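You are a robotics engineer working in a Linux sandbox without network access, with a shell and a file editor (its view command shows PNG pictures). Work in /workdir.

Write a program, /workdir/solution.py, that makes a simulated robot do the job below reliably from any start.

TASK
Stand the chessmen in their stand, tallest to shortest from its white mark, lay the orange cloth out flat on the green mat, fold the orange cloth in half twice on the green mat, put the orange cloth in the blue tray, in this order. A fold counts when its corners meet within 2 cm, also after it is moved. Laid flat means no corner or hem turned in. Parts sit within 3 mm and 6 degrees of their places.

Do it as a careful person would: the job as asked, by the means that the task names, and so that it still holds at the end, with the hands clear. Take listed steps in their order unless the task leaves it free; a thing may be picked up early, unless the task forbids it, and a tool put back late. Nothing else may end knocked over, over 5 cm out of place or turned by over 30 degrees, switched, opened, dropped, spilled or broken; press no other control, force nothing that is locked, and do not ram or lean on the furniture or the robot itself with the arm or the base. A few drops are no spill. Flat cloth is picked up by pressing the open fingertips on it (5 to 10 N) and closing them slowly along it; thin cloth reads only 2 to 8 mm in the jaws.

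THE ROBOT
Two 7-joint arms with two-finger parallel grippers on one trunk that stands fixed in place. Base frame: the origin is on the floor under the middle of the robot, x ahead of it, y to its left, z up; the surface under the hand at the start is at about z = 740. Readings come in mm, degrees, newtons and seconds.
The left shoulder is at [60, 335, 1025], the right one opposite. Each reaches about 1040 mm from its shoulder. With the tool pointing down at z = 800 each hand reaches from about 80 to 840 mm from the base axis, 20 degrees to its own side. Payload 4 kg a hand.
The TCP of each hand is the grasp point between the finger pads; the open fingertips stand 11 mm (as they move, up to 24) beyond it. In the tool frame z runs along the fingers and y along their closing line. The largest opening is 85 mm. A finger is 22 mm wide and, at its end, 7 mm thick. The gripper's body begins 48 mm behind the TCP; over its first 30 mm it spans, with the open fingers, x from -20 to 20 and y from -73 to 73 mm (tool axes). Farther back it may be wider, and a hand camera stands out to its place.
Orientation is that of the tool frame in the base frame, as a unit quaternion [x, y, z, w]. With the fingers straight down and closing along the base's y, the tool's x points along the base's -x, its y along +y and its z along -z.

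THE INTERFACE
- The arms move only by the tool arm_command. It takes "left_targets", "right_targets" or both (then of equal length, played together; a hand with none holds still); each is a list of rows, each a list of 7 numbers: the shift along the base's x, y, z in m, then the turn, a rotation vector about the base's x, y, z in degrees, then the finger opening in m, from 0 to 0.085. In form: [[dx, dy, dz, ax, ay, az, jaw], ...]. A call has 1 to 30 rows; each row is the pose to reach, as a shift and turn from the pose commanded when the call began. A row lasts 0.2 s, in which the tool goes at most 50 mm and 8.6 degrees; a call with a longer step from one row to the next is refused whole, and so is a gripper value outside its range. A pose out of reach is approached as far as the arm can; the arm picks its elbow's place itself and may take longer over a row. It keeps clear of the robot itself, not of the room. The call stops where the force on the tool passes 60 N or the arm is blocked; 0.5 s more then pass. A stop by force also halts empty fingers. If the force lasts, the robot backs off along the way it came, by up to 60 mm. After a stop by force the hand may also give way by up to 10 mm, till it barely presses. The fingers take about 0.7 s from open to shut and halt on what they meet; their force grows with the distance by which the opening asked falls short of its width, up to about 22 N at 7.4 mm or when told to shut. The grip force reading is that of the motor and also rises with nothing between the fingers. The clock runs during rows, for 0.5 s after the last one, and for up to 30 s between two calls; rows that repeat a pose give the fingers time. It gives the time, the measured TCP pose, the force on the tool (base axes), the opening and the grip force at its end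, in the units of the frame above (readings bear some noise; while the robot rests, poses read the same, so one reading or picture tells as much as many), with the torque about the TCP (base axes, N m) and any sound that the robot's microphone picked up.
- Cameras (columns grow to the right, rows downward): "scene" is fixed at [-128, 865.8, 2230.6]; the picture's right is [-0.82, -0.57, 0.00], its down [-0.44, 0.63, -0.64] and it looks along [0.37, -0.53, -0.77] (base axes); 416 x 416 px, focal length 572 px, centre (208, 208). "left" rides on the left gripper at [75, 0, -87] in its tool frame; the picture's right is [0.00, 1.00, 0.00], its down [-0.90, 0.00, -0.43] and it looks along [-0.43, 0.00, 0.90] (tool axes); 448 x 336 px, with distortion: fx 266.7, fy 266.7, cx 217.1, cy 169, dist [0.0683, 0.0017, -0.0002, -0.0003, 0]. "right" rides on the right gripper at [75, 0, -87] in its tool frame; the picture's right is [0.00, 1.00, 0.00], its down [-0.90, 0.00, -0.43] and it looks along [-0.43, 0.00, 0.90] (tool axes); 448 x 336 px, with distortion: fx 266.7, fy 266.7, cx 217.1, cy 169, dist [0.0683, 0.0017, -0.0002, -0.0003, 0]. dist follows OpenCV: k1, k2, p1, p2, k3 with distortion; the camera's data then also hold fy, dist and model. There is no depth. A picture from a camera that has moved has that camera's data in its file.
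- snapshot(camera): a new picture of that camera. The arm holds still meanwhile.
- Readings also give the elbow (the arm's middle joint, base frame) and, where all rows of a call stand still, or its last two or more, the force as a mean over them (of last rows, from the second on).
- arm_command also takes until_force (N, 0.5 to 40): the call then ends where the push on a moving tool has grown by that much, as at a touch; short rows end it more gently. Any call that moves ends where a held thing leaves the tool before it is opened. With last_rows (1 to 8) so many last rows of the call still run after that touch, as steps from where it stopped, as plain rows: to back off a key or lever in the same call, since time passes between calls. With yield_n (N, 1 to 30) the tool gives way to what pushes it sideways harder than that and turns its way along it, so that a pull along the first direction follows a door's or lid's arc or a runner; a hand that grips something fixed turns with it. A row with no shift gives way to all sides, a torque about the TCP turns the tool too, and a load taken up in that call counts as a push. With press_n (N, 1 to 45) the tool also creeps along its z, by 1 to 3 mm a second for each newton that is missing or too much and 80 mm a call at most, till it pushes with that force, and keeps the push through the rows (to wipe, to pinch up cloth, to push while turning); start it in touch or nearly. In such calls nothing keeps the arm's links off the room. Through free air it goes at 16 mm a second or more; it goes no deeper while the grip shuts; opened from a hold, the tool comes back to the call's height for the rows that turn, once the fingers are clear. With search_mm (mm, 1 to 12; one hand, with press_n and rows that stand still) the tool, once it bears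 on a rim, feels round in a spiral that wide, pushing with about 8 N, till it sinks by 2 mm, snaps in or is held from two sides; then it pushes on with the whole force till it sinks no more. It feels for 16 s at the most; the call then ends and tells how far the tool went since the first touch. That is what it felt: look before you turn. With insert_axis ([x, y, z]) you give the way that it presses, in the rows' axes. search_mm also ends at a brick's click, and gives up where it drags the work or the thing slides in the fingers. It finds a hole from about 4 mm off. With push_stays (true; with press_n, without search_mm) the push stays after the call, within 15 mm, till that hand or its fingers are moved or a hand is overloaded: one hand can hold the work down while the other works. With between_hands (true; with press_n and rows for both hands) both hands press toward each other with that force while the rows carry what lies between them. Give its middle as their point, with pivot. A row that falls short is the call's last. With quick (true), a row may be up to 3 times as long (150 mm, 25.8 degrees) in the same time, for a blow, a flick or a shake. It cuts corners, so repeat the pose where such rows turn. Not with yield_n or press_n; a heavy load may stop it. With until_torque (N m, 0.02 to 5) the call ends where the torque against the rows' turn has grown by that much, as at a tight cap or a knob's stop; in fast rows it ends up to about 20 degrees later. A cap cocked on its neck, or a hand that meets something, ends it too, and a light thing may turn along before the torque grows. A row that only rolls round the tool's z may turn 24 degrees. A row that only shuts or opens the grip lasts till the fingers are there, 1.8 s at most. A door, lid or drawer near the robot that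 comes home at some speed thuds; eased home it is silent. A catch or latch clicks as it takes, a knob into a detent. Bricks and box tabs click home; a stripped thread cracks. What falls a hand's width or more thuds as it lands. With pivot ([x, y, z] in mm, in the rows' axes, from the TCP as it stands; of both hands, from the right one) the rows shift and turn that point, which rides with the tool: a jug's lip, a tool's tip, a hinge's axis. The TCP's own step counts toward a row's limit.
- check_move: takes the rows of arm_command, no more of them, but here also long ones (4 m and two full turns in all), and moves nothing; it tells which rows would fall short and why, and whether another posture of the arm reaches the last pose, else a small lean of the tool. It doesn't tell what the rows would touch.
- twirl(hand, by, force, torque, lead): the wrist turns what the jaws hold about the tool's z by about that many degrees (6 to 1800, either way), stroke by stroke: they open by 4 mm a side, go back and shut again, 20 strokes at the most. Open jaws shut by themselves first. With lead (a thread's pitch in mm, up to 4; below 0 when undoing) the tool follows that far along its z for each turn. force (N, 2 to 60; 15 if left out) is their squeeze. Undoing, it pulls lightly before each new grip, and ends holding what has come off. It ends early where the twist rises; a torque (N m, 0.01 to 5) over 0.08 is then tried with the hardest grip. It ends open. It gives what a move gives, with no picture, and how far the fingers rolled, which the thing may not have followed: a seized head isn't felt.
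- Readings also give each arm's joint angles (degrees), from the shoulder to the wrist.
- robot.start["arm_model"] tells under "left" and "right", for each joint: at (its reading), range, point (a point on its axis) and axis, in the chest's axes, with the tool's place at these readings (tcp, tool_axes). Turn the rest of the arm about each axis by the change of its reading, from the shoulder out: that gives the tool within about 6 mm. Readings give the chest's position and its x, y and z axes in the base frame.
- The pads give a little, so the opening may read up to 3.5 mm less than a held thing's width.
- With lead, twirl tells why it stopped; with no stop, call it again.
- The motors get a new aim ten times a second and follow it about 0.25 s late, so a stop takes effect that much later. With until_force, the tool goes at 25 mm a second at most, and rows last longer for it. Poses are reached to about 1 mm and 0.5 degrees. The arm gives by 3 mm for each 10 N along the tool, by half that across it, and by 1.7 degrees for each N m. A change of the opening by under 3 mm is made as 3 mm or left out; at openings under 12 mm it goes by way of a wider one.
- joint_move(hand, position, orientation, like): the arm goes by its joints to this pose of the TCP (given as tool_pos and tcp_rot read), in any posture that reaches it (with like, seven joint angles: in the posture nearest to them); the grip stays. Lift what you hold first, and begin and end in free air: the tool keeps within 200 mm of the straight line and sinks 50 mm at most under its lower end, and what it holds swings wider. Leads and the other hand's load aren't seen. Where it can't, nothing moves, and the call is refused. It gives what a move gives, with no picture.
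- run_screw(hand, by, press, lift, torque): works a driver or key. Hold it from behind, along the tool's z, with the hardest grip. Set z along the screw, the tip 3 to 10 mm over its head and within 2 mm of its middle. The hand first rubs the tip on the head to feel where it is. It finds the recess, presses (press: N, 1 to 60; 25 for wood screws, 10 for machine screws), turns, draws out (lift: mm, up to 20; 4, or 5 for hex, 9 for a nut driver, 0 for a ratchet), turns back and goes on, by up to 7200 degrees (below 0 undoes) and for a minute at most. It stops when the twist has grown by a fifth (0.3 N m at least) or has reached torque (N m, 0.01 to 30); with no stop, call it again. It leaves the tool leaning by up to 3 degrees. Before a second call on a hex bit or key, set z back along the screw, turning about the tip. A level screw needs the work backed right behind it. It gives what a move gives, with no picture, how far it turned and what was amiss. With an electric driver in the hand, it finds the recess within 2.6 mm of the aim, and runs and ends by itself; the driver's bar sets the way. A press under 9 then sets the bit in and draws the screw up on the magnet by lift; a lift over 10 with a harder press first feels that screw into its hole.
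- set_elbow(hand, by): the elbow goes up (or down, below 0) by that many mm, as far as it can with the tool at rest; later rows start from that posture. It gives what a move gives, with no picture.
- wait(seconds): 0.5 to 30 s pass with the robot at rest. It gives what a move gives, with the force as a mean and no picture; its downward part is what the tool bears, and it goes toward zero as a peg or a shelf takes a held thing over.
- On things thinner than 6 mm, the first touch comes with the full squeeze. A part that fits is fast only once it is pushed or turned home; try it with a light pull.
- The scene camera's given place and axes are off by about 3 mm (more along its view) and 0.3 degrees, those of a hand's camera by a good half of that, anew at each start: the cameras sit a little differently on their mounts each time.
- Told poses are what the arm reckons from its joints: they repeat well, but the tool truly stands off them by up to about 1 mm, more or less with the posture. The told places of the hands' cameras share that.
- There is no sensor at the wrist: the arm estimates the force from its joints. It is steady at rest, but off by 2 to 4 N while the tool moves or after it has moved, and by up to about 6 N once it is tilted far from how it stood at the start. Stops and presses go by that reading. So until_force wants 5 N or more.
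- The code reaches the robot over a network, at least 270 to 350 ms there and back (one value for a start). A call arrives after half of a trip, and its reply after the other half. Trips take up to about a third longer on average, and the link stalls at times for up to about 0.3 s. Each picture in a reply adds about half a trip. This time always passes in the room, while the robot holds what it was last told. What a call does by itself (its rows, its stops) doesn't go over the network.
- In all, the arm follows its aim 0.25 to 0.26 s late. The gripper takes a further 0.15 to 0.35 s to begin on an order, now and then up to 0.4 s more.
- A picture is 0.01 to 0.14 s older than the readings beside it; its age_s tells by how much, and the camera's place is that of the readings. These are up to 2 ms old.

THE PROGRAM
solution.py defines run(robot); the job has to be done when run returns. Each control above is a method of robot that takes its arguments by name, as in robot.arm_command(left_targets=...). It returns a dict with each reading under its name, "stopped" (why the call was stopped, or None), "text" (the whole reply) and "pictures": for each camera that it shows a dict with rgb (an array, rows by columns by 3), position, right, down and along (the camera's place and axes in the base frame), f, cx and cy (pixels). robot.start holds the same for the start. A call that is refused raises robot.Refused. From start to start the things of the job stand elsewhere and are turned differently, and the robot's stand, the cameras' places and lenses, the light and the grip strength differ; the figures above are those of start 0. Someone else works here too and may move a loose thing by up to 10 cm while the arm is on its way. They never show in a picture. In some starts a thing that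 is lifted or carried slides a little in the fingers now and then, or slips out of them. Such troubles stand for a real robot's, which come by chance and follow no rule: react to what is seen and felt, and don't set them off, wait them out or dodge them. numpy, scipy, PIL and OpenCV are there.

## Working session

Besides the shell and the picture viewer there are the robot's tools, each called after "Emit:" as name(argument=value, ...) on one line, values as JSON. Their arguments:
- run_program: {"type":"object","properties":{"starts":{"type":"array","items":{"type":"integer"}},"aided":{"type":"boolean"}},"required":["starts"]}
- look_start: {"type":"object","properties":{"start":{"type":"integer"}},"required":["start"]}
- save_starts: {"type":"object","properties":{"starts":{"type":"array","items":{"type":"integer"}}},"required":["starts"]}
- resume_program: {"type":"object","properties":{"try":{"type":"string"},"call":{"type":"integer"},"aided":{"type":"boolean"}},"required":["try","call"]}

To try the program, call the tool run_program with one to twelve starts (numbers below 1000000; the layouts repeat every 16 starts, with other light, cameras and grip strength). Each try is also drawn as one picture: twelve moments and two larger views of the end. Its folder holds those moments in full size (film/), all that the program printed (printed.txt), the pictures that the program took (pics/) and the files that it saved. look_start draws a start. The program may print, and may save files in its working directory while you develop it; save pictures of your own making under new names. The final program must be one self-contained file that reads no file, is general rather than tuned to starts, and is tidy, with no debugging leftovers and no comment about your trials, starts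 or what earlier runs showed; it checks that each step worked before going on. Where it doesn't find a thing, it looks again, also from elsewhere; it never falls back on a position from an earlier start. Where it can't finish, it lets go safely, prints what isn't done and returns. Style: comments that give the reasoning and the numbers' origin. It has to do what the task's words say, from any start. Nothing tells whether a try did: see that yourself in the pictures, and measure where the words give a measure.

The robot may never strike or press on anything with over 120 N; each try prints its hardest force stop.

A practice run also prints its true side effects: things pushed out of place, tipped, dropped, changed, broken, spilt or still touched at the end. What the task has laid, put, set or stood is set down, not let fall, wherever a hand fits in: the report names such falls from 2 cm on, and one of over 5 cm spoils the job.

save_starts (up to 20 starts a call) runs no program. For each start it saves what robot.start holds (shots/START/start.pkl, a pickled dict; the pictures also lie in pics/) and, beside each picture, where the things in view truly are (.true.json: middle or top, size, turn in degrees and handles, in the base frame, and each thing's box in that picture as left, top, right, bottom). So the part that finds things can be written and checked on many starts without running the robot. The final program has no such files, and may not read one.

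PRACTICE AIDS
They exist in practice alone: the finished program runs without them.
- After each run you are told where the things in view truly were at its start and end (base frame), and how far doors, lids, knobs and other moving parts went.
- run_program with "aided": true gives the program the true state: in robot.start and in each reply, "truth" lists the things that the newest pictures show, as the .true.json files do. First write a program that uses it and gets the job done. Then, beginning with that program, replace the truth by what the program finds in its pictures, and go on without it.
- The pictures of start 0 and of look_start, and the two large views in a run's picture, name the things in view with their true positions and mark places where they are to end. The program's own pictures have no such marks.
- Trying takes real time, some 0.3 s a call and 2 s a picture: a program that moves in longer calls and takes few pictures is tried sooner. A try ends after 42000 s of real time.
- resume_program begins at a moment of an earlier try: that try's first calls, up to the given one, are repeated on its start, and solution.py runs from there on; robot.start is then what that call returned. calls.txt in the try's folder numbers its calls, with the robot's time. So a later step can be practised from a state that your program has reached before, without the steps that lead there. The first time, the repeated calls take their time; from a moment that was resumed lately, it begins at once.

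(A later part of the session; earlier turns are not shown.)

```bash
cd /workdir && cat dev/parts/60_cloth_sight.py dev/parts/70_cloth_moves.py
```

```text
# ---- Seeing the cloth

CLOTH_SIDE = 295.0
HEM = 6.0                                   # from an edge to the middle of the dark stripe along it
SURE = 0.6                                  # a corner's least score: creases that cross reach about half


class Corner:
    """A corner's tip, the ways of its two hems, how surely it is a corner, and whether nothing lies under it."""

    def __init__(self, tip, hems, score, free):
        self.tip, self.hems, self.score, self.free = tip, hems, score, free
        self.inward = unit(hems[0] + hems[1])

    def inside(self, depth):
        return self.tip + self.inward * depth


def frame_corner(frame, signs, tip):
    """The corner of a rectangle in that frame, toward those ends of its axes (each 1 or -1)."""
    return Corner(tip, [-signs[0] * toward(frame.turn), -signs[1] * across(toward(frame.turn))], 1.0, True)


class ClothMap:
    """The cloth and its hem stripe from above, in cells of 1 mm, each from the picture that sees it best."""

    def __init__(self, pictures, low, high, z=MAT_TOP + 2.0):
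        self.grid = Grid(low, high, 1.0)
        points = self.grid.at(z)
        layers = [picture.sample(points, picture.rgb, picture.free) for picture in pictures]
        merits = np.array([(free > 0.99) / np.linalg.norm(points - picture.position, axis=-1)
                           for picture, (_, free) in zip(pictures, layers)])
        self.seen = merits.max(axis=0) > 0
        rgb = np.take_along_axis(np.array([rgb for rgb, _ in layers]), merits.argmax(axis=0)[None, ..., None], 0)[0]
        rgb = cv2.GaussianBlur(rgb * self.seen[..., None], (0, 0), 0.9)
        self.rgb = rgb
        self.cloth = ndimage.binary_opening((orange(rgb) > 0.5) & self.seen, iterations=2)
        self.cloth &= largest(ndimage.binary_dilation(self.cloth, iterations=6))
        self.stripe = self.find_stripe(rgb)
        # The way the stripe runs, as a complex number of twice its angle, so that forward and back agree.
        slope = ndimage.gaussian_filter(self.stripe, 1.0, (1, 0)) + 1j * ndimage.gaussian_filter(self.stripe, 1.0, (0, 1))
        self.course = -ndimage.gaussian_filter(slope ** 2, 1.8) / (ndimage.gaussian_filter(abs(slope) ** 2, 1.8) + 1e-4)

    def find_stripe(self, rgb):
        """The stripe is a thin dip in green, of which cloth, mat and table have about as much. So is a crease, but
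        that lies in a broad red glow, and is hardly redder than its sides. How much redder the stripe looks goes
        with the camera's sharpness."""
        disc = cv2.getStructuringElement(cv2.MORPH_ELLIPSE, (9, 9))
        red, green_part = np.log(rgb[..., 0] + 10.0), np.log(rgb[..., 1] + 10.0)
        dip = cv2.morphologyEx(green_part, cv2.MORPH_BLACKHAT, disc)
        hue = cv2.morphologyEx(green_part - red, cv2.MORPH_CLOSE, disc)
        glow, redder = np.median(hue[self.cloth]) - hue if self.cloth.any() else hue, hue - (green_part - red)
        lines = ramp(dip, 0.06, 0.2) * (1.0 - ramp(glow, 0.05, 0.14)) * ndimage.binary_erosion(self.cloth)
        usual = np.percentile(redder[lines > 0.8], 70) if (lines > 0.8).any() else 0.0
        return lines * ramp(redder / max(usual, 0.09), 0.25, 0.55)

    def read(self, image, xy):
        """That map's values at those places; 0 off the map."""
        cells = np.round(np.moveaxis(np.asarray(xy) - self.grid.low, -1, 0))
        return ndimage.map_coordinates(np.float32(image), cells.reshape(2, -1), order=0).reshape(cells.shape[1:])

    @property
    def points(self):
        return self.grid.xy[self.cloth]

    @property
    def openness(self):
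        return self.cloth.sum() / CLOTH_SIDE ** 2

    @property
    def cut_off(self):
        return (self.cloth & ~ndimage.binary_erosion(self.seen, iterations=4)).any()

    def along_stripe(self, xy, ways):
        """How much the stripe shows at those places, or 1 mm beside them, and runs those ways."""
        doubled = (ways[..., 0] + 1j * ways[..., 1]) ** 2
        agreement = self.read(self.course.real, xy) * doubled.real + self.read(self.course.imag, xy) * doubled.imag
        return self.read(cv2.dilate(np.float32(self.stripe), np.ones((3, 3))), xy) * ramp(agreement, 0.3, 0.7)

    def corners(self):
        """Places from which the stripe runs on in two ways about square to each other, and in no other."""
        places = self.grid.xy[ndimage.binary_dilation(self.stripe > 0.4)]
        if not len(places):
            return []
        ways = np.array([toward(angle) for angle in range(0, 360, 10)])[:, None]
        rays = self.along_stripe(places[:, None, None] + ways * np.arange(5.0, 26.0, 2.0)[:, None], ways)
        arms = np.minimum(rays[..., :5].mean(axis=-1), rays[..., 5:].mean(axis=-1))
        behind = np.roll(rays[..., 1:5].mean(axis=-1), 18, axis=1)
        scores = np.array([(np.minimum(arms, np.roll(arms, -steps, 1)) - np.maximum(behind, np.roll(behind, -steps, 1)))
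                           * (1.0 - 0.03 * (steps - 8.5) ** 2) for steps in range(6, 12)]).transpose(1, 0, 2)
        best, found = scores.max(axis=(1, 2)), []
        while best.max() > 0.3:
            # The scores have a flat top: take its middle.
            near = np.linalg.norm(places - places[np.argmax(best)], axis=1) < 10.0
            index, steps, first = np.nonzero(scores[near] > 0.93 * best.max())
            vertex = places[near][index].mean(axis=0)
            hems = [unit(ways[turn % 36, 0].sum(axis=0)) for turn in (first, first + steps + 6)]
            outer = [not self.read(self.cloth, vertex + np.outer((6, 12, 18), hem) + side * across(hem) * 12.0).any()
                     for hem, side in zip(hems, (-1, 1))]
            # A hem that is folded over bends like a corner, but has its flap on one outer side.
            tip = vertex - unit(hems[0] + hems[1]) * HEM * math.sqrt(2)
            found.append(Corner(tip, hems, best.max() * (0.75, 0.5, 1.0)[sum(outer)], all(outer)))
            best[near] = 0.0
        return sorted(found, key=lambda corner: -corner.score)

    def outermost(self, inward):
        """The tip that sticks out most against that way; the map rounds it off by 2 mm."""
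        depths = self.points @ inward
        return self.points[depths < depths.min() + 1.5].mean(axis=0) - inward * 2.0

    def top_corner(self, corner, within):
        """The top one's tip, of the corners that lie on each other about there.
        The stripes of lower layers can only show outside the top one's, so its stripes meet farthest in."""
        places = self.grid.xy[ndimage.binary_dilation(self.stripe > 0.4)]
        places = places[np.linalg.norm(places - corner.inside(15.0), axis=1) < within]
        ways = np.array([[[toward(heading(hem) + turn)] for turn in range(-30, 31, 6)] for hem in corner.hems])
        rays = self.along_stripe(places[:, None, None, None] + ways * np.arange(5.0, 30.0, 2.0)[:, None], ways)
        arms = np.minimum(rays[..., :6].mean(axis=-1), rays[..., 6:].mean(axis=-1)).max(axis=-1)
        met = places[arms.min(axis=-1) > SURE]
        if not len(met):
            raise LookAgain("the top layer's corner doesn't show")
        vertex = met[np.linalg.norm(met - met[np.argmax(met @ corner.inward)], axis=1) < 7.0].mean(axis=0)
        return vertex - corner.inward * HEM * math.sqrt(2)


class Outline:
    """The cloth's rim, a point to each mm with the cloth on its left, and where it is a hem rather than a fold."""
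    HOLD = 48.0                             # from a corner to where a hem is held: a pinch nearer to it curls it up

    def __init__(self, cloth):
        self.cloth = cloth
        rims, _ = cv2.findContours(np.uint8(cloth.cloth), cv2.RETR_EXTERNAL, cv2.CHAIN_APPROX_NONE)
        rim = ndimage.gaussian_filter1d(cloth.grid.place(max(rims, key=len)[:, 0, ::-1]), 2.0, axis=0, mode="wrap")
        run = np.cumsum(np.linalg.norm(rim - np.roll(rim, 1, axis=0), axis=1))
        self.points = np.column_stack([np.interp(np.arange(run[-1]), run, part, period=run[-1]) for part in rim.T])
        ways = ndimage.gaussian_filter1d(self.points, 5.0, axis=0, order=1, mode="wrap")
        self.ways = ways / (np.linalg.norm(ways, axis=1, keepdims=True) + 1e-9)
        self.inward = self.ways[:, ::-1] * (-1.0, 1.0)
        self.is_square = cloth.openness > 0.88
        self.corners = self.square() if self.is_square else [corner for corner in cloth.corners()
                                                             if corner.free and corner.score > SURE]
        self.tips = np.reshape([corner.tip for corner in self.corners], (-1, 2))
        self.to_corner = np.linalg.norm(self.points[:, None] - self.tips, axis=-1).min(axis=1, initial=np.inf)
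        inside = self.points[:, None] + self.inward[:, None] * np.arange(2.0, 2 * HEM)[:, None]
        striped = cloth.along_stripe(inside, self.ways[:, None]).max(axis=1) > 0.3
        self.hem = ndimage.median_filter(striped | (self.to_corner < 16.0), 15, mode="wrap")

    def square(self):
        """Where the hems of a nearly flat cloth would meet: far left, near left, near right and far right.
        A curled corner bends its hems over 50 mm, so each is fitted from there to its middle."""
        middle, _, angle = cv2.minAreaRect(np.float32(self.points))
        frame, corners = Frame(middle, wrap(angle, 90.0)), []
        for signs in ((1, 1), (-1, 1), (-1, -1), (1, -1)):
            points = frame.within(self.points) * signs
            (a, b), (c, d) = [np.polyfit(*hem[(hem > 0).all(axis=1) & (hem[:, 0] < CLOTH_SIDE / 2 - 50.0)].T, 1)
                              for hem in (points, points[:, ::-1])]
            corners.append(frame_corner(frame, signs, frame.out(np.linalg.solve([[-a, 1], [1, -c]], [b, d]) * signs)))
        return corners

    @property
    def sides(self):
        return np.linalg.norm(np.roll(self.tips, -1, axis=0) - self.tips, axis=1)

    @property
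    def missing(self):
        """How far each corner falls short of its tip."""
        return np.array([((self.points - corner.tip) @ corner.inward).min() for corner in self.corners])

    def foothold(self, xy, margin):
        """The place nearest to xy that lies on the cloth, that far from its rim, or as far as it gets."""
        depth = ndimage.distance_transform_edt(self.cloth.cloth)
        inner = self.cloth.grid.xy[depth >= min(margin, depth.max())]
        return inner[np.argmin(np.linalg.norm(inner - xy, axis=1))]

    def stretches(self, shortest):
        """(first point, last point, merit) for two hands to hold one hem by, the best one of each hem."""
        straight = (np.roll(self.ways, 5, axis=0) * np.roll(self.ways, -5, axis=0)).sum(axis=1) > 0.8
        holds = np.flatnonzero(ndimage.minimum_filter1d(self.hem & straight, 27, mode="wrap"))[::2]
        if not len(holds):
            return []
        # A stripe where the inner finger will stand is that of a second layer, which would be pinched along.
        under_finger = [self.points[holds] + self.inward[holds] * depth + self.ways[holds] * beside
                        for depth in range(16, 48, 2) for beside in (-6, 0, 6)]
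        worth = (50.0 * (self.to_corner[holds] < self.HOLD + 4.0) - 2.0 * np.maximum(self.HOLD - self.to_corner[holds], 0.0)
                 - 40.0 * ramp(self.cloth.read(self.cloth.stripe, under_finger).sum(axis=0), 1.5, 4.0))
        chords = self.points[holds][None] - self.points[holds][:, None]
        spans, runs = np.linalg.norm(chords, axis=-1) + 1e-6, (holds[None] - holds[:, None]) % len(self.hem)
        along = np.minimum((chords * self.ways[holds][None]).sum(axis=-1),
                           (chords * self.ways[holds][:, None]).sum(axis=-1)) / spans
        gaps = np.cumsum(np.tile(~self.hem, 2))
        merits = spans + worth[None] + worth[:, None] - 0.8 * (gaps[holds[:, None] + runs] - gaps[holds[:, None]])
        merits[(spans < shortest) | (spans > CLOTH_SIDE - 25.0) | (runs > 1.15 * spans) | (along < 0.8)] = -np.inf
        found = []
        while merits.max() > 0:
            first, last = np.unravel_index(np.argmax(merits), merits.shape)
            found.append((holds[first], holds[last], merits[first, last]))
            merits[chords @ unit(chords[first, last]) > 0.7 * spans] = -np.inf
        return found


class Folded:
    """A folded cloth from above. Its frame is that of the rectangle round it, the first axis nearest to turn."""

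    def __init__(self, cloth, turn):
        middle, _, angle = cv2.minAreaRect(np.float32(cloth.points))
        self.cloth, self.frame = cloth, Frame(middle, turn + wrap(angle - turn, 90.0))
        self.size = np.ptp(self.frame.within(cloth.points), axis=0)

    def corner(self, x, y):
        """The outline's corner that way (each 1 or -1)."""
        return frame_corner(self.frame, (x, y), self.cloth.outermost(unit(self.frame.middle - self.frame.out((x, y)))))

    def edge(self, xy, inward, reach):
        """Where a line through xy enters the outline, for pads that reach so far to its sides. The map trims 2 mm."""
        depth, aside = Frame(xy, heading(inward)).within(self.cloth.points).T
        return xy + inward * (np.percentile(depth[abs(aside) < reach], 0.5) - 2.0)

    def gap(self, x, y):
        """How far the top layer's corner that way lies from the outermost of the corners under it."""
        corner = self.corner(x, y)
        return norm(self.cloth.top_corner(corner, 40.0) - corner.tip)

    def lies_on(self, colour):
        """Whether that colour shows all round it."""
        away = ndimage.distance_transform_edt(~self.cloth.cloth)
        LOG("lies on", (colour(self.cloth.rgb[(away > 4.0) & (away < 7.0)]) > 0.3).mean())
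        return (colour(self.cloth.rgb[(away > 4.0) & (away < 7.0)]) > 0.3).mean() > 0.85

    def is_plain(self, size):
        """Whether it is a full rectangle of about that size (the creases bulge by 6 mm), with no hem lying across it."""
        cloth, depth = self.cloth, ndimage.distance_transform_edt(self.cloth.cloth)
        course = cloth.course * np.exp(-2j * math.radians(self.frame.turn))
        astray = (cloth.stripe > 0.5) & ((depth > 40.0) | (depth > 14.0) & (abs(course.imag) > 0.85 * abs(course.real)))
        LOG("plain", self.size, cloth.cloth.sum() / self.size.prod(), astray.sum())
        return abs(self.size - 3.0 - size).max() < 10.0 and cloth.cloth.sum() > 0.91 * self.size.prod() and astray.sum() < 90


# ---- Handling the cloth

TRAY_SIZE, TRAY_RIM = 200.0, TABLE + 25.0
SWEEP_H = 11.0


def hand_points(pose):
    """Points on a hand's gripper, wrist and camera, for the other hand to keep clear of."""
    half, tip = pose.jaw / 2, tip_length(pose.jaw)
    rings = [(11, half + 8, tip), (20, half + 45, tip - 60), (38, 73, tip - 100), (50, 50, tip - 130), (50, 50, tip - 220)]
    points = [(x * u, y * v, z) for x, y, z in rings for u in (-1, 0, 1) for v in (-1, 0, 1)]
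    points += [(x, y, z) for x in (60, 100) for y in (-35, 0, 35) for z in (-70, -130)]
    return pose.p + np.array(points) @ pose.axes.T


class ClothWork:
    """The looks and moves that the three cloth steps share."""
    PINCH_JAW = 50.0
    ANY_WAY = {turn: abs(turn) / 90.0 for turn in range(-165, 181, 15)}
    HOVER = 95.0                            # fingertips over the mat: clear of a heap and of the chessmen

    def __init__(self, station, fixed):
        self.at, self.fixed = station, fixed            # fixed: points of the stand, the chessmen and the leaflet
        self.tray, self.farthest = None, 0.0            # farthest: the largest x at which cloth has lain

    # -- Looking

    def scan(self, hand, low, high):
        """Maps that part of the table in strips, each seen from near enough for the stripe to show."""
        low, high, pictures = np.array(low), np.array(high), []
        counts = np.ceil((high - low) / (155.0, 430.0))
        xs, ys = [a + (b - a) * (np.arange(count) + 0.5) / count for a, b, count in zip(low, high, counts)]
        now = self.at.pose(hand)
        if now.tips[2] < MAT_TOP + self.HOVER:
            self.go({hand: [in_reach(hand, now.with_tips(now.tips[:2], MAT_TOP + self.HOVER))]})
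        for x in sorted(xs, key=lambda x: x * np.sign(xs.mean() - now.p[0])):
            for y in ys:
                pose = Pose((x + 10.0, y, MAT_TOP + 200.0), np.clip(0.0, *yaw_range(hand, (x, y))))
                while strain(hand, pose) > 0 and pose.p[0] > x - 90.0:       # the view reaches on between the fingers
                    pose = pose.but(by=(-10.0, 0.0, 0.0))
                self.go({hand: [in_reach(hand, pose)]}, rest=1)
                pictures.append(self.at.look(hand))
        cloth = ClothMap(pictures, low - 40.0, high + 40.0)
        MAP(self, cloth, "scan", pictures)
        if cloth.openness < 0.05:
            raise LookAgain("the cloth isn't there")
        self.farthest = max(self.farthest, cloth.points[:, 0].max())
        return cloth

    def find_cloth(self, turn):
        """Finds the cloth and the tray in wide views, and maps the cloth from close by."""
        self.at.go_home("left")
        pictures = self.at.survey("right", turn)
        self.tray = find_flat(pictures, blue, TRAY_RIM - 5.0, TRAY_SIZE) or self.tray
        grid = Grid(*WORK_AREA, 6.0)
        found = grid.xy[largest(grid.mean(pictures, orange, MAT_TOP + 10.0) > 0.4)]
        if len(found) * grid.step ** 2 < 0.1 * CLOTH_SIDE ** 2:
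            raise LookAgain("the cloth isn't in view")
        return self.scan("right", found.min(axis=0) - 15.0, found.max(axis=0) + 15.0)

    def scan_mat(self):
        """Maps the mat. The hand on its side reaches farthest over it."""
        middle = self.at.mat.middle
        hand = "left" if middle[1] > 0 else "right"
        self.at.go_home(OTHER[hand])
        cloth = self.scan(hand, middle - 205.0, middle + 205.0)
        if cloth.cut_off:
            raise LookAgain("the cloth isn't all on the mat")
        return cloth

    # -- Moving

    def go(self, ways, **options):
        stopped = self.at.follow(ways, **options)
        STATE(self, "go", *ways)
        if stopped:
            raise LookAgain(stopped)

    def carry(self, ways, **options):
        """Moves hands that hold the cloth. So light a thing can leave the fingers without a stop."""
        self.go(ways, **options)
        if not all(self.holds(hand) for hand in ways):
            raise LookAgain("the cloth isn't in the fingers")

    def obstacles(self, other):
        points = [self.fixed, hand_points(other)]
        if self.tray is not None:
            rim = np.linspace(-0.5, 0.5, 15) * TRAY_SIZE
            points.append(self.tray.out([point for a in rim for b in rim[[0, -1]]
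                                         for point in ((a, b, TRAY_RIM), (b, a, TRAY_RIM))]))
        # Beyond the cloth and the mat, the room isn't known to be free.
        limit = max(self.farthest, self.at.mat.middle[0] + MAT_SIZE) + 5.0
        points.append(np.moveaxis(np.mgrid[limit:limit + 1, -700:700:30, TABLE:TABLE + 200:30], 0, -1).reshape(-1, 3))
        return np.concatenate(points)

    def is_free(self, xy):
        """Whether the table is known to be bare around that place."""
        points = self.obstacles(self.at.home("left"))
        return self.at.mat.within(xy)[0] > -MAT_SIZE / 2 - 20.0 and np.linalg.norm(points[:, :2] - xy, axis=1).min() > 35.0

    def plan_touch(self, hand, xy, camera_way, jaw, turns, other=None, lean=(0.0, 0.0)):
        """A pose with both fingertips on that place, the camera about that way, and how awkward it is.
        turns: {degrees by which the hand may be turned from that: what that costs}."""
        low, high = yaw_range(hand, xy)
        obstacles, plans = self.obstacles(other or self.at.pose(OTHER[hand])), [(None, math.inf)]
        obstacles = obstacles[np.linalg.norm(obstacles[:, :2] - xy, axis=1) < 260.0]
        for turn, cost in turns.items():
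            yaw = low + (heading(camera_way) - 180.0 + turn - low) % 360.0
            if yaw <= high and cost < min(cost for _, cost in plans):
                pose = Pose((0, 0, 0), yaw, lean, jaw).with_tips(xy, self.at.ground(xy))
                pose = in_reach(hand, pose, toward(yaw), 35)        # so both fingers still touch
                tight = 10.0 - min(clearance(pose, obstacles), clearance(pose.but(by=UP * 60.0), obstacles))
                plans.append((pose, cost + norm(pose.lean) / 10.0 + max(strain(hand, pose), 0.0) + max(tight, 0.0)))
        return min(plans, key=lambda plan: plan[1])

    def plan_hem_hold(self, hand, place, inward, camera_way, lean, other):
        """As plan_touch, for a ridge along the hem: one finger stands 10 mm outside it, the other 40 mm inside."""
        along = across(inward) * np.sign(across(inward) @ camera_way)
        pose, cost = self.plan_touch(hand, place + inward * 15.0, along, self.PINCH_JAW, {0: 0.0}, other, -along * lean)
        outer, inner = self.at.ground(place + np.outer((-14.0, 44.0), inward))
        return pose, cost + (1.0 if outer < inner else 6.0 if outer > inner else 0.0)     # the mat's edge is a step

    def hover(self, poses):
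        ways = {}
        for hand, pose in poses.items():
            now = self.at.pose(hand)
            ways[hand] = [in_reach(hand, now.with_tips(now.tips[:2], max(now.tips[2], MAT_TOP + self.HOVER))),
                          in_reach(hand, pose.with_tips(pose.tips[:2], MAT_TOP + self.HOVER))]
        self.go(ways, rest=1)

    def press(self, poses, force):
        """Sets the fingertips on the cloth."""
        self.go({hand: [pose.but(by=UP * 2.5)] for hand, pose in poses.items()}, step=18.0)
        self.at.shift({hand: [(0, 0, 0, pose.jaw)] * 3 for hand, pose in poses.items()}, press_n=force)
        STATE(self, "press", *poses)

    def pinch(self, poses):
        """Shuts the pressed fingers step by step, which gathers a ridge of the top layer, and lifts that a little.
        The last step is long, as the jaws reopen for one under 12 mm. Quite flat cloth may not buckle the first time,
        and a single layer (1 mm) in the jaws is a mere tip, which won't bear the cloth."""
        for _ in range(3):
            self.press(poses, 7.0)
            self.at.shift({hand: [(0, 0, 0, jaw) for jaw in (40.0, 28.0, 14.0, 0.0, 0.0, 0.0)] for hand in poses},
                          press_n=7.0)
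            STATE(self, "pinch", *poses)
            self.at.shift({hand: [(0, 0, z, 0.0) for z in (3.0, 3.0, 8.0, 16.0, 28.0)] for hand in poses})
            STATE(self, "lifted", *poses)
            poses = {hand: pose for hand, pose in poses.items() if self.at.width(hand) < 1.4}
            if not poses:
                return
            LOG("MISSED", list(poses))
            self.go({hand: [pose.but(by=UP * 30.0)] for hand, pose in poses.items()}, rest=3)
        raise LookAgain("the fingers took no cloth")

    def holds(self, hand):
        return self.at.jaw[hand] == 0.0 and self.at.width(hand) > 1.0

    def rise(self, *hands):
        poses = {hand: self.at.pose(hand) for hand in hands}
        self.go({hand: [in_reach(hand, pose.with_tips(pose.tips[:2], max(pose.tips[2], MAT_TOP + self.HOVER)))]
                 for hand, pose in poses.items()})

    def slide(self, hand, place, shift, sweep=0.0):
        """Presses the top layer down there and draws it along: the pads grip it better than what lies under it.
        Before that, the fingertips sweep so many mm that way, just over the cloth, to lay over what stands up.
        The hand turns as little as there is room for."""
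        pose, cost = self.plan_touch(hand, place, toward(self.at.pose(hand).yaw + 180.0), 14.0, self.ANY_WAY)
        LOG("slide", hand, place, shift, cost)
        if cost > 15.0:
            raise LookAgain("there is no room for the hand")
        start = pose.but(by=(*unit(shift) * -sweep, 0.0))
        self.hover({hand: start})
        self.go({hand: [start.but(by=UP * SWEEP_H)]}, step=20.0)
        self.go({hand: [pose.but(by=UP * SWEEP_H)]}, step=12.0, rest=1)
        self.press({hand: pose}, 4.0)
        count = max(math.ceil(norm(shift) / 5.0), 1)
        self.at.shift({hand: [(*shift * min(row / count, 1.0), 0.0, 14.0) for row in range(1, count + 3)]}, press_n=4.0)
        STATE(self, "drawn", hand)
        self.rise(hand)

    def steady_tray(self, cloth):
        """Holds the tray down with the left hand where the cloth touches its rim: a hem that is caught under
        so light a thing would take it along."""
        if self.tray is None or not 60.0 < abs(self.tray.within(cloth.points)).max(axis=1).min() < TRAY_SIZE / 2 + 15.0:
            return
        pose, cost = self.plan_touch("left", self.tray.middle, toward(-90.0), 14.0, self.ANY_WAY)
        LOG("steady tray", pose.lean, cost)
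        if cost < 15.0:
            self.hover({"left": pose})
            self.press({"left": pose.but(by=UP * 4.0)}, 10.0)          # its floor is 4 mm thick

    def let_go(self, way, on=45.0):
        """Opens the hands while they go on that way: the ridges fall forward and unfold, clear of the rear fingers."""
        hands = [hand for hand in HANDS if self.at.jaw[hand] == 0.0]
        self.at.shift({hand: [(*way * 20.0, 0.0, 45.0)] * 2 + [(*way * on, z, 45.0) for z in (10.0, 30.0, 60.0, 90.0)]
                       for hand in hands})
        STATE(self, "let go", *hands)

    def carrying(self, hand, xy, height, yaw, lean=(0.0, 0.0)):
        """The shut hand with its fingertips so high over the mat."""
        pose = Pose((0, 0, 0), np.clip(yaw, *yaw_range(hand, xy)), lean, 0.0)
        return in_reach(hand, pose.with_tips(xy, MAT_TOP + height))

    def put_down(self):
        """Lays on the mat what a hand still holds, and lets go."""
        for hand in HANDS:
            if self.holds(hand):
                now, xy = self.at.pose(hand), self.at.mat.out((60.0, 60.0 * SIDE[hand]))
                if now.tips[2] > MAT_TOP + 50.0:
                    self.at.move(hand, self.carrying(hand, xy, 30.0, now.yaw))
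            self.at.shift({hand: [(0, 0, 0, self.PINCH_JAW)] * 3})
            self.at.go_home(hand)


class Curtain:
    """The cloth between both hands. turn is the way from the right hand to the left one; both lean outward."""

    def __init__(self, work, lean):
        self.work, self.at, self.lean = work, work.at, lean
        self.middle, self.span, self.turn = self.measure()
        # The ridges in the fingers are to run along the line between the hands.
        self.twists = {hand: 180.0 * round((self.at.pose(hand).yaw - self.turn) / 180.0) for hand in HANDS}

    def measure(self):
        left, right = (self.at.pose(hand).tips[:2] for hand in HANDS)
        return (left + right) / 2, norm(left - right), 90.0 + wrap(heading(left - right) - 90.0)

    def ways(self, stations):
        """stations: (middle, height of the fingertips, turn)"""
        return {hand: [self.work.carrying(hand, middle + SIDE[hand] * toward(turn) * self.span / 2, height,
                                          turn + self.twists[hand], SIDE[hand] * toward(turn) * self.lean)
                       for middle, height, turn in stations] for hand in HANDS}

    def carry(self, stations, **options):
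        self.work.carry(self.ways(stations), **options)

    def hang(self, middle, turn, widest):
        """Lifts the cloth clear of the mat before it goes far, and moves the hands apart till it is taut."""
        self.carry([(self.middle + (middle - self.middle) * part, height, self.turn + (turn - self.turn) * part)
                    for part, height in ((0.0, 90.0), (0.15, 200.0), (0.6, CLOTH_SIDE), (1.0, CLOTH_SIDE))], rest=2)
        self.span = max(widest, self.span + 4.0)
        taut = self.at.follow(self.ways([(middle, CLOTH_SIDE, turn)]), step=2.5, until_force=6.0)
        STATE(self.work, "taut", *HANDS)
        self.span = self.measure()[1] - (3.0 if taut else 0.0)
```

```bash
cd /workdir && cat dev/parts/80_spread.py dev/parts/90_run.py dev/f3.sh dev/ph.py
```

```text
# ---- Step 2: laying the cloth out

class Spreading:
    """Opens the cloth in three lays, each of which bares what the next one holds. Drawn by a corner, it lies as a
    kite. Hung from that corner and a point beside the kite's tail, it lies doubled askew, so that a whole hem sticks
    out. Hung from that hem, it is a plain curtain."""
    INSET = 32.0                            # from a corner's tip to where both fingers just stand on the cloth
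    ASKEW = {turn: abs(turn) / 15.0 for turn in (0, 15, -15, 30, -30, 45, -45)}     # from square across a corner
    EITHER_WAY = {**ASKEW, **{turn + 180: cost + 0.5 for turn, cost in ASKEW.items()}}

    def __init__(self, work):
        self.work, self.at = work, work.at

    def plan_corner(self, corner):
        return self.work.plan_touch("right", corner.inside(self.INSET), corner.inward, self.work.PINCH_JAW,
                                    self.EITHER_WAY)

    def choose_corner(self, cloth):
        """The surest corner in reach, else a point of the rim that sticks out, else the middle (in the tray)."""
        holds, points = cloth.corners()[:6], cloth.points
        for angle in range(0, 360, 30):
            reach = (points - points.mean(axis=0)) @ toward(angle)
            tip = points[reach > reach.max() - 3.0].mean(axis=0)
            inward = heading(points[np.linalg.norm(points - tip, axis=1) < 70.0].mean(axis=0) - tip)
            holds.append(Corner(tip, [toward(inward - 45.0), toward(inward + 45.0)], 0.15 + reach.max() / 1000, False))
        holds.append(Corner(points.mean(axis=0) + (self.INSET, 0.0), [toward(135.0), toward(225.0)], 0.0, False))
        return max(holds, key=lambda hold: hold.score - self.plan_corner(hold)[1] / 15.0)

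    def part_layers(self, corner):
        """A pinch takes all the corners that lie on each other. So the top one is first drawn off the others."""
        shift = -corner.inward * 55.0
        if not self.work.is_free(corner.tip + shift):
            return corner
        self.work.slide("right", corner.inside(28.0), shift)
        return Corner(corner.tip + shift, corner.hems, corner.score, True)

    def take(self, corner):
        """Pinches a corner with the right hand, where a close look finds it."""
        work = self.work
        for _ in range(2):
            pose, cost = self.plan_corner(corner)
            if cost > 12.0:
                raise LookAgain("there is no room at the corner")
            work.hover({"right": pose})
            close = ClothMap([self.at.look("right")], corner.tip - 90.0, corner.tip + 90.0)
            MAP(work, close, "close")
            if not close.read(close.cloth, corner.inside(self.INSET) + [(0, 0), (6, 6), (-6, -6)]).any():
                raise LookAgain("the cloth isn't where it was")
            alike = [other for other in close.corners() if other.score > SURE
                     and norm(other.tip - corner.tip) < 35.0 and other.inward @ corner.inward > 0.7]
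            alike.sort(key=lambda other: norm(other.tip - corner.tip))
            moved, corner = (norm(alike[0].tip - corner.tip), alike[0]) if alike else (0.0, corner)
            if moved < 15.0:
                break
        pose, _ = self.plan_corner(corner)
        work.hover({"right": pose})
        work.pinch({"right": pose})
        return corner

    def kite(self, cloth, corner):
        """Lifts the cloth by that corner and draws it along the mat's diagonal. Gives the outline of the kite,
        which the right hand still holds."""
        work, mat = self.work, self.at.mat
        corner = self.take(corner)
        work.steady_tray(cloth)
        now = self.at.pose("right")
        yaw = -225.0 if toward(now.yaw) @ corner.inward > 0 else -45.0       # either way the cloth trails straight
        start, end = mat.out([(-130.0, 130.0), (165.0, -165.0)])
        # 400 mm is the cloth's diagonal, less what the fingers hold.
        work.carry({"right": [work.carrying("right", now.tips[:2], height, now.yaw) for height in (100, 200, 300, 400)]})
        self.at.go_home("left")
        work.carry({"right": [work.carrying("right", start, 400.0, yaw)]}, rest=3)
        work.carry({"right": [work.carrying("right", start + (end - start) * part, 360.0 - 325.0 * part, yaw)
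                              for part in (0.0, 0.33, 0.66, 1.0)]}, step=30.0)
        LOG("kite")
        return Outline(work.scan("left", mat.middle - (175.0, 205.0), mat.middle + (130.0, 205.0)))

    def open_up(self, cloth, layered):
        """The first two lays. A short kite wasn't held by a corner, but its tail is one: it gets a second go."""
        self.at.go_home("left")
        corner = self.choose_corner(cloth)
        kite = self.kite(cloth, self.part_layers(corner) if layered else corner)
        held = self.at.pose("right").tips[:2]
        if kite.corners and np.linalg.norm(kite.points - held, axis=1).max() < 290.0:
            self.at.go_home("left")
            self.work.let_go(np.zeros(2))
            kite = self.kite(kite.cloth, max(kite.corners, key=lambda corner: norm(corner.tip - held)))
        self.double(kite)

    def double(self, kite):
        """Takes the kite's hem up to 135 mm from its tail too, and lays it so that the bared hem faces the robot."""
        work, mat, held = self.work, self.at.mat, self.at.pose("right").tips[:2]
        tail, plans = np.argmax(np.linalg.norm(kite.points - held, axis=1)), []
        # A hold on the near side leaves the smaller part on top, where it shows.
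        for side, cost in ((1, 0.0), (-1, 1.5)):
            shown = kite.hem[(tail + side * np.arange(135)) % len(kite.hem)].sum()
            place = kite.points[(tail + side * max(shown, 100)) % len(kite.hem)]
            way = unit(held - place)
            pose, awkward = work.plan_touch("left", kite.foothold(place + way * self.INSET, 22.0), way, work.PINCH_JAW,
                                            self.ASKEW)
            plans.append((cost + awkward + (135 - shown) / 20.0, pose))
        cost, pose = min(plans, key=lambda plan: plan[0])
        LOG("double", [plan[0] for plan in plans])
        if cost > 20.0:
            raise LookAgain("there is no room beside the right hand")
        work.hover({"left": pose})
        work.pinch({"left": pose})
        # Turned by 25 degrees, the doubled cloth keeps off the tray and the stand. It hangs about 220 mm deep.
        lane, curtain = Frame(mat.out((55.0, -25.0)), mat.turn + 25.0), Curtain(work, 8.0)
        curtain.hang(lane.out((-190.0, 0.0)), lane.turn + 90.0, 320.0)
        curtain.carry([(lane.out((x, 0.0)), height, lane.turn + 90.0) for x, height in
                       ((-240.0, 270.0), (-235.0, 245.0), (-165.0, 180.0), (-80.0, 100.0), (-20.0, 30.0), (0.0, 8.0))],
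                      step=30.0, rest=1)
        work.let_go(toward(lane.turn), 30.0)

    def plan_hem(self, outline):
        """The best hem for both hands, or None: their poses and lean, the way to lay it (1 is away from the robot),
        and how far each is from a corner. Under 150 mm apart, the hands' cameras would meet."""
        work, best = self.work, (170.0, None)
        for first, last, merit in outline.stretches(150.0):
            for way, ends in ((1.0, (first, last)), (-1.0, (last, first))):
                line = outline.points[ends[0]] - outline.points[ends[1]]
                lean, turn = max(215.0 - norm(line), 0.0) / 3.5, abs(wrap(heading(line) - 90.0))
                if turn > 100.0:
                    continue
                poses, worth = {}, merit - turn / 6.0 + 8.0 * way
                for hand, end in zip(HANDS, ends):
                    place, inward = outline.points[end], outline.inward[end]
                    poses[hand], cost = work.plan_hem_hold(hand, place, inward, -SIDE[hand] * line, lean,
                                                           poses.get("left") or self.at.home("right"))
                    worth -= 8.0 * cost
                LOG("   hem", outline.points[list(ends)], merit, worth)
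                if worth > best[0]:
                    best = (worth, (poses, lean, way, outline.to_corner[list(ends)]))
        return best[1]

    def lay(self, poses, lean, way, to_corner):
        """Lays the cloth with its other face up: then the pinched hem ends on top and springs open, not underneath."""
        work, mat = self.work, self.at.mat
        work.hover(poses)
        work.pinch(poses)
        curtain, known = Curtain(work, lean), to_corner < Outline.HOLD + 30.0
        # A little to the near right of the mat's middle, the folds have more room beside the leaflet and the stand.
        lane = Frame(mat.out((-7.0, -7.0)), mat.turn + 90.0 - 90.0 * way)
        widest = min(curtain.span + 60.0, CLOTH_SIDE + 3.0 - np.where(known, to_corner, 22.0).sum())
        aside = ((CLOTH_SIDE - curtain.span) / 2 - to_corner[known]) @ np.array([1, -1])[known] / max(known.sum(), 1)
        curtain.hang(lane.out((-180.0, aside * way)), mat.turn + 90.0, widest)
        LOG("lay", way > 0, curtain.span, to_corner, aside)
        # 250 to 270 mm hang below the fingers. The lower hem brushes the mat first, which turns it back, not under.
        curtain.carry([(lane.out((x, aside * way)), height, mat.turn + 90.0) for x, height in
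                       ((-180.0, 280.0), (-100.0, 215.0), (-6.0, 135.0), (78.0, 35.0), (100.0, 6.0))], step=30.0, rest=1)
        work.let_go(toward(lane.turn))

    def is_flat(self, outline, slack=0.0):
        """Every side has its length and shows its stripe all along, and the mat shows all around. A corner that is
        turned in falls short by 17 mm or more. With a slack of 1, smoothing can make up the rest."""
        return (outline.is_square and outline.cloth.openness > 0.955 - 0.035 * slack
                and outline.sides.min() > CLOTH_SIDE - 12.0 - 25.0 * slack
                and (~outline.hem & (outline.to_corner > 55.0)).sum() <= 25 * slack
                and outline.missing.max() < 12.0 + 20.0 * slack and self.at.past_mat(outline.points).max() < -2.0)

    def smooth(self, outline):
        """Corners that were pinched stay curled: strokes them down, and draws them out to the full diagonal."""
        for index, (hand, corner) in enumerate(zip(("left", "left", "right", "right"), outline.corners)):
            short = CLOTH_SIDE * math.sqrt(2) - norm(corner.tip - outline.tips[index - 2])
            self.at.go_home(OTHER[hand])
            self.work.slide(hand, corner.inside(22.0), -corner.inward * np.clip(2.0 + short / 2, 3.0, 16.0), 55.0)

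    def run(self):
        """Gives the flat cloth's outline."""
        cloth, smoothed, poor_lays = None, False, 0
        for turn in range(30):
            try:
                cloth = cloth or self.work.find_cloth(turn)
                outline = Outline(cloth)
                LOG("OUTLINE", cloth.openness, outline.is_square and (outline.sides, outline.missing, (~outline.hem & (outline.to_corner > 55.0)).sum(), self.at.past_mat(outline.points).max()))
                if smoothed and self.is_flat(outline):
                    return outline
                # Hem lays that leave the cloth half shut have held two layers.
                poor_lays *= cloth.openness < 0.6
                smoothed = not smoothed and self.is_flat(outline, 1.0)
                hem = not smoothed and poor_lays < 2 and self.plan_hem(outline)
                if smoothed:
                    self.smooth(outline)
                elif hem:
                    poor_lays += 1
                    self.lay(*hem)
                else:
                    layered, poor_lays = poor_lays >= 2, 0
                    self.open_up(cloth, layered)
                cloth = self.work.scan_mat()
            except LookAgain as why:
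                LOG("LOOK AGAIN", why)
                self.work.put_down()
                cloth = None
        raise GiveUp("the cloth doesn't lie flat on the mat")


# ---- The job

STEPS = ("stand the chessmen in their stand", "lay the cloth out flat", "fold the cloth twice",
         "put the cloth in the tray")


def do_cloth(work, done):
    """A fold that isn't neat can't be mended, so the cloth is then laid out anew."""
    folding = Folding(work)
    for _ in range(8):
        try:
            flat = Spreading(work).run()
            LOG("FLAT", work.at.read["clock"])
            done.add(STEPS[1])
            packet = folding.twice(folding.once(flat))
            done.add(STEPS[2])
            folding.pack(packet)
            done.add(STEPS[3])
            return
        except LookAgain as why:
            LOG("FOLD FAILED", why, work.at.read["clock"])
            done.difference_update(STEPS[1:])
            work.put_down()
    raise GiveUp("the folds don't come out neat")


def run(robot):
    at, done = Station(robot), set()
    try:
        at.get_bearings()
        chess = Chess(at)
        chess.run()
        LOG("CHESS", at.read["clock"])
        do_cloth(ClothWork(at, chess.obstacles()), done)
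        # The row has to hold at the end too.
        at.go_home("right")
        chess.run()
        done.add(STEPS[0])
    except GiveUp as why:
        print("Gave up:", why)
    at.go_home(*HANDS)
    missing = [step for step in STEPS if step not in done]
    print("Not done: " + "; ".join(missing) if missing else "All done.")
    LOG("END", at.read["clock"])
#!/bin/bash
cd /workdir; d=$(ls -d runs/* | tail -${1:-1}); date +%H:%M
for x in $d; do python3 dev/sm.py $x | grep -o "F1 [-0-9, ]*\|FAILED.*\|F2 [0-9]*\|TRAY [0-9]\+" | tr '\n' ' '; python3 dev/ph.py $x | tr -d '\n'; echo; done
import sys,re,numpy as np
# ph.py rundirs : fold 2 by phases; corners as L1 (top) L2 L3 L4 (bottom), relative to the inner pair's mean
def C(l):
    return np.array(re.findall(r'-?\d+',l[l.index('[[['):l.index(' top')]),float).reshape(4,3)
for d in sys.argv[1:]:
    L=open(d+'/log.txt').read().split('\n'); order=None; out=[]; g=[]; stage=0
    for l in L:
        if l.startswith('MAP') and ' scan ' in l and '| [[[' in l: last=np.array(re.findall(r'-?\d+',l.split('| ')[-1])[:12],float).reshape(4,3)
        if l.startswith('FLAT'):
            order=[np.argmax(last@[a,b,0]) for a,b in((-1,1),(1,1),(1,-1),(-1,-1))]; stage=0; g=[]; out.append('\n  odd%d'%(order[0]%2))
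        if l.startswith('HALF') and order is None:
            T=C(l); o=np.argsort(-T[:,1]); a,b=o[:2],o[2:]; a=a[np.argsort(-T[a,2])]; b=b[np.argsort(T[b,2])]; order=[*a,*b]
        if l.startswith('GAPS'): g.append('%.0f'%np.mean([float(x) for x in re.findall(r'-?[\d.]+',l)[:4]]))
        m=re.match(r'(UP|DOWN3|DOWN|LET GO3|LET GO|PINCHED H|PINCHED C|PINCHED3|STAGE3) c\d+ (\S+) (\S+) ',l)
        if not m or order is None or '[[[' not in l: continue
        t=m.group(1); T=C(l)[order]; top=float(re.search(r'top (\S+)',l).group(1))-745
        if t=='PINCHED H': stage=1; out.append('g%s H%.1f dy%+.0f%+.0f'%(','.join(g),float(m.group(2)),T[0,1]-T[1,1],T[2,1]-T[3,1]))
        elif not stage: continue
        elif t=='PINCHED C': out.append('C%.1f'%float(m.group(3)))
        elif t=='UP': out.append('UP dz '+' '.join('%.0f'%v for v in T[:,2]-T[1:3,2].mean()))
        elif t in('DOWN','LET GO','PINCHED3','STAGE3','DOWN3','LET GO3'):
            R=T[:,:2]-T[1:3,:2].mean(0); out.append('%s %d,%d %d,%d%s'%({'DOWN':'D','LET GO':'G','PINCHED3':'B%.1f/%.1f'%(float(m.group(2)),float(m.group(3))),'STAGE3':'S','DOWN3':'D3','LET GO3':'G3'}[t],*R[0],*R[3],' t%.0f'%top if 'GO' in t else ''))
    print(d[5:],' | '.join(out))
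```

```bash
cd /workdir && bash dev/f3.sh 1; python3 dev/ph.py runs/125_start128; cat runs/126_start128/log.txt | cut -c1-260
```

```text
01:07
F1 -2,2 0,2  F2 12 TRAY 27 126_start128   odd0 | g29,15,15 H4.0 dy+2-1 | C4.7 | UP dz 6 -0 0 6 | D 3,-4 10,-4 | G 2,-4 10,-4 t15 | B4.0/5.6 -6,-12 9,-4 | S -11,-25 9,0 | D3 -13,-22 4,0 | G3 -13,-22 3,-1 t24
125_start128 
  odd0 | g31,15,16 H2.5 dy+3-1 | C3.1 | UP dz 16 0 -0 18 | D -5,-14 1,-12 | G -5,-14 0,-12 t20 | B0.0/2.5 -3,-9 0,-12 | 
  odd0 | g29,16,16 H2.8 dy+1+0 | C4.7 | UP dz 17 3 -3 20 | D -5,-12 4,-13 | G -5,-12 3,-13 t22 | B4.7/3.1 -4,-9 3,-14 | S -3,-8 5,-14 | D3 3,0 1,-20 | G3 3,1 1,-20 t22
setup [512.00 -80.00] [483. -405.] 3.00 829
  go t331 r [385 -80 943] y-0 l0 F [0.5 -0.2 0.2] w85.2
  go t333 r [522 -81 944] y-0 l0 F [0.4 0.6 -0.4] w85.2
  go t336 r [658 -80 945] y0 l0 F [-0.4 0.4 -1. ] w85.2
MAP 1 scan t336 open 0.97 [[[342 -216] 0.99 F e1] [[353 78] 0.99 F e3] [[639 -227] 0.99 F e1] [[645 63] 0.99 F e3]] | [[[639 -228 745] [646 66 747] [354 80 745] [342 -217 746]] 755.00 1.00]
FLAT 336.20
plan left [492.8 46.1] 0.00
plan right [485.8 -197.1] 0.00
  go t347 l [492 46 860] y268 l0 F [0.8 0. -1.4] w49.9 r [486 -197 859] y-271 l0 F [1.7 1. -1.1] w49.9
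  go t349 l [493 46 767] y268 l0 F [-0.8 -0.5 0.2] w49.9 r [486 -198 767] y-272 l0 F [-0.2 0.4 0.8] w50.5
  press t350 l [494 46 766] y268 l0 F [-2.3 0.9 8.5] w50.5 r [486 -197 766] y-272 l0 F [-2.3 -0.1 7.5] w50.8
  pinch t359 l [495 45 770] y268 l1 F [0.1 -0.6 7.7] w5.3 r [489 -197 770] y-272 l1 F [1.9 0. 6.8] w5.3
  lifted t361 l [493 46 792] y268 l0 F [1.5 -0.7 -1.7] w2.5 r [486 -197 793] y-272 l0 F [0.1 0.5 -0.7] w2.5
  go t364 l [493 46 918] y268 l0 F [0.7 -1.5 -3.1] w2.5 r [486 -197 919] y-272 l0 F [-0.5 0.3 -0.8] w2.5
UP c364 2.50 2.50 [[[509 -224 767] [518 70 766] [494 73 762] [479 -221 764]] top 912.00 max 297.38 pairs 30.15]
  go t367 l [322 35 905] y270 l0 F [1.2 -1. -1.7] w2.5 r [322 -209 904] y-270 l0 F [1.7 -0.2 -0.3] w2.5
  go t371 l [545 38 777] y270 l34 F [0.1 -1.7 -2.4] w2.5 r [544 -210 776] y-270 l34 F [-0.6 1.5 0.4] w2.5
DOWN c371 2.50 2.50 [[[404 -235 745] [402 62 745] [402 64 747] [402 -233 747]] top 772.00 max 299.01 pairs 2.83]
LET GO c375 22.30 22.30 [[[404 -235 745] [402 62 745] [402 64 747] [402 -233 747]] top 749.00 max 299.01 pairs 2.83]
  go t393 r [580 -214 866] y-270 l25 F [-0.1 0.5 -0.5] w22.3
  go t402 r [521 -87 943] y-0 l0 F [0.5 -0.2 -0.4] w85.2
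  go t404 r [422 -88 944] y-0 l0 F [0.3 0.9 0.4] w85.2
MAP 2 scan t404 open 0.49 [[[402 -233] 0.99 F e0] [[402 62] 0.99 F e0]] | [[[404 -235 745] [402 62 745] [402 64 747] [402 -233 747]] 749.00 0.51]
JUDGE [402.2 59.8] [402.2 60.6] [147. 293.] 0.00 [[[404 -235 745] [402 62 745] [402 64 747] [402 -233 747]] top 749.00 max 299.01 pairs 2.83]
JUDGE [402.3 -232. ] [402.2 -232.7] [147. 293.] 0.00 [[[404 -235 745] [402 62 745] [402 64 747] [402 -233 747]] top 749.00 max 299.01 pairs 2.83]
plain [147. 293.] 0.99 0
plan left [399. -83.1] 0.00
  go t413 l [380 -83 862] y0 l8 F [-0.4 -0.4 -1.8] w46.5
  go t415 l [380 -82 769] y-0 l9 F [0.6 -0.2 -0.5] w46.5
  press t417 l [381 -83 767] y-0 l9 F [-1.4 1.5 6.7] w46.8
GAPS [29.8 29.5 29.2 29.2] [372.9 -83.2] 744.05
GAPS [15.2 15.2 15.5 15.5] [387.5 -84.1] 744.25
GAPS [14.8 14.8 14.5 14.8] [390.8 -84. ] 745.64
  pinch t432 l [404 -83 769] y0 l1 F [0.5 1. 7.2] w4.3
PINCHED H c434 4.00 85.20 [[[390 -211 745] [391 40 745] [391 42 746] [389 -210 747]] top 775.00 max 253.00 pairs 2.00]
  go t436 l [394 -83 776] y0 l22 F [0.8 -0.4 -0.3] w4.0
plan right [545. -86.6] 0.00
  go t441 r [545 -87 855] y-180 l0 F [0.1 -0.2 -1.1] w68.5
  go t443 r [545 -86 763] y-180 l0 F [1.1 -0.8 -0.6] w68.5
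  press t445 r [545 -86 762] y-180 l0 F [-1.3 -0.3 6.6] w69.1
  pinch t454 r [547 -87 770] y-180 l0 F [0.3 0.8 6.9] w5.3
PINCHED C c456 4.00 4.70 [[[413 -211 745] [414 42 745] [415 43 746] [412 -211 747]] top 797.00 max 254.02 pairs 1.41]
  go t459 l [393 -83 920] y0 l22 F [-0.1 -0.5 -0.4] w2.5 r [545 -86 918] y-180 l0 F [0.8 -0.8 -2.1] w4.7
UP c459 2.50 4.70 [[[406 -97 773] [408 -74 772] [407 -66 779] [404 -100 779]] top 929.00 max 34.13 pairs 8.06 [[-2 -23 1] [0 0 0] [-1 8 7] [-4 -26 7]]]
  go t463 l [369 106 899] y0 l46 F [-0.2 -1.4 -0.6] w1.9 r [518 113 899] y-180 l46 F [-1.8 2. -1. ] w4.3
  go t467 l [368 -101 775] y1 l42 F [-0.4 0.2 -0.3] w1.9 r [517 -97 773] y-180 l46 F [-0.6 2.1 -0.9] w4.3
DOWN c467 1.90 4.30 [[[383 44 746] [379 40 748] [384 38 750] [391 38 745]] top 782.00 max 12.17 pairs 7.00 [[-8 6 1] [-12 2 3] [-7 0 5] [0 0 0]]]
LET GO c470 22.00 22.30 [[[383 44 746] [379 40 747] [383 38 749] [391 38 745]] top 760.00 max 12.17 pairs 8.00 [[-8 6 1] [-12 2 2] [-8 0 4] [0 0 0]]]
  go t473 l [353 -34 950] y0 l37 F [-0.5 0.7 -1.2] w22.0 r [528 -146 942] y-180 l46 F [-1.6 1.1 0. ] w22.3
  go t488 r [499 -25 944] y0 l0 F [-0.1 0. -1.1] w84.9
  go t490 r [400 -25 944] y-0 l0 F [0. 0.4 -1.3] w84.9
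MAP 3 scan t490 open 0.26 [[[384 37] 0.99 F e1]] | [[[383 44 746] [379 40 747] [383 38 749] [391 38 745]] 760.00 0.27]
JUDGE [381. 39.6] [383.8 36.5] [152. 152.3] -3.37 [[[383 44 746] [379 40 747] [383 38 749] [391 38 745]] top 760.00 max 12.17 pairs 8.00 [[-8 6 1] [-12 2 2] [-8 0 4] [0 0 0]]]
plain [152. 152.3] 0.96 0
tray [482.5 -406.5] 3.40
plan left [387.5 -112.1] 0.00
bite left [387.5 -112.1] [-12.2 -37.3]
plan right [502.1 -119.5] 0.00
bite right [502.1 -119.5] [7.3 -45.5]
  go t501 l [383 29 949] y-3 l12 F [-0.5 0.8 -1.7] w38.1 r [505 -282 949] y-183 l8 F [-0.4 0.5 -0.3] w38.1
  go t504 l [382 -118 870] y-3 l37 F [-0.6 0.5 -0.5] w38.1 r [505 -132 870] y-183 l46 F [-0.7 0.8 -0.7] w38.1
  go t506 l [383 -121 779] y-3 l39 F [0.9 0.4 0.2] w38.1 r [504 -132 780] y-183 l46 F [-0.4 1.4 0.3] w38.1
  go t509 l [385 -98 780] y-3 l39 F [-0.2 -1.1 -0.8] w38.4 r [506 -109 779] y-183 l46 F [0.6 0.9 -1.6] w38.1
PINCHED3 c516 4.00 5.60 [[[384 45 746] [380 42 747] [376 31 748] [391 39 745]] top 775.00 max 17.00 pairs 11.70 [[-7 6 1] [-11 3 2] [-15 -8 3] [0 0 0]]]
  go t521 l [406 -251 849] y3 l24 F [-0.9 0.4 0.6] w4.0 r [530 -247 847] y-177 l10 F [0.1 1. -1. ] w5.3
STAGE3 c521 4.00 5.30 [[[398 -150 746] [394 -155 749] [385 -178 747] [405 -152 745]] top 842.00 max 32.80 pairs 24.70 [[-7 2 1] [-11 -3 4] [-20 -26 2] [0 0 0]]]
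  go t528 l [419 -443 782] y4 l32 F [0. -1.7 -1. ] w4.0 r [543 -468 781] y-177 l20 F [0.2 1. -0.7] w5.3
DOWN3 c528 4.00 5.30 [[[414 -329 747] [410 -330 749] [399 -352 747] [416 -330 745]] top 776.00 max 27.80 pairs 24.60 [[-2 1 2] [-6 0 4] [-17 -22 2] [0 0 0]]]
leans [-23.2 21.8] [1.2 -20. ]
LET GO3 c531 23.90 24.50 [[[414 -328 747] [411 -329 749] [399 -351 747] [416 -330 745]] top 769.00 max 27.46 pairs 25.06 [[-2 2 2] [-5 1 4] [-17 -21 2] [0 0 0]]]
  go t534 l [419 -345 972] y3 l32 F [-0.2 -0.6 -0.9] w23.9 r [544 -480 970] y-177 l20 F [0.4 1. -0.4] w24.5
  go t547 r [537 -406 944] y-11 l0 F [0.4 0.7 -0.8] w85.2
  go t549 r [437 -406 944] y-13 l0 F [0. 0.6 -0.6] w85.2
MAP 4 scan t549 open 0.26 [[[399 -351] 0.50  e0] [[401 -351] 0.21  e2]] | [[[414 -328 747] [411 -329 749] [399 -351 747] [416 -330 745]] 769.00 0.27]
JUDGE [411.6 -331.7] [401.5 -351. ] [159.3 149.4] 0.89 [[[414 -328 747] [411 -329 749] [399 -351 747] [416 -330 745]] top 769.00 max 27.46 pairs 25.06 [[-2 2 2] [-5 1 4] [-17 -21 2] [0 0 0]]]
IN TRAY [-79. -76.4] [81.1 79. ] -2.51
lies on 1.00
plain [159.3 149.4] 0.94 0
```

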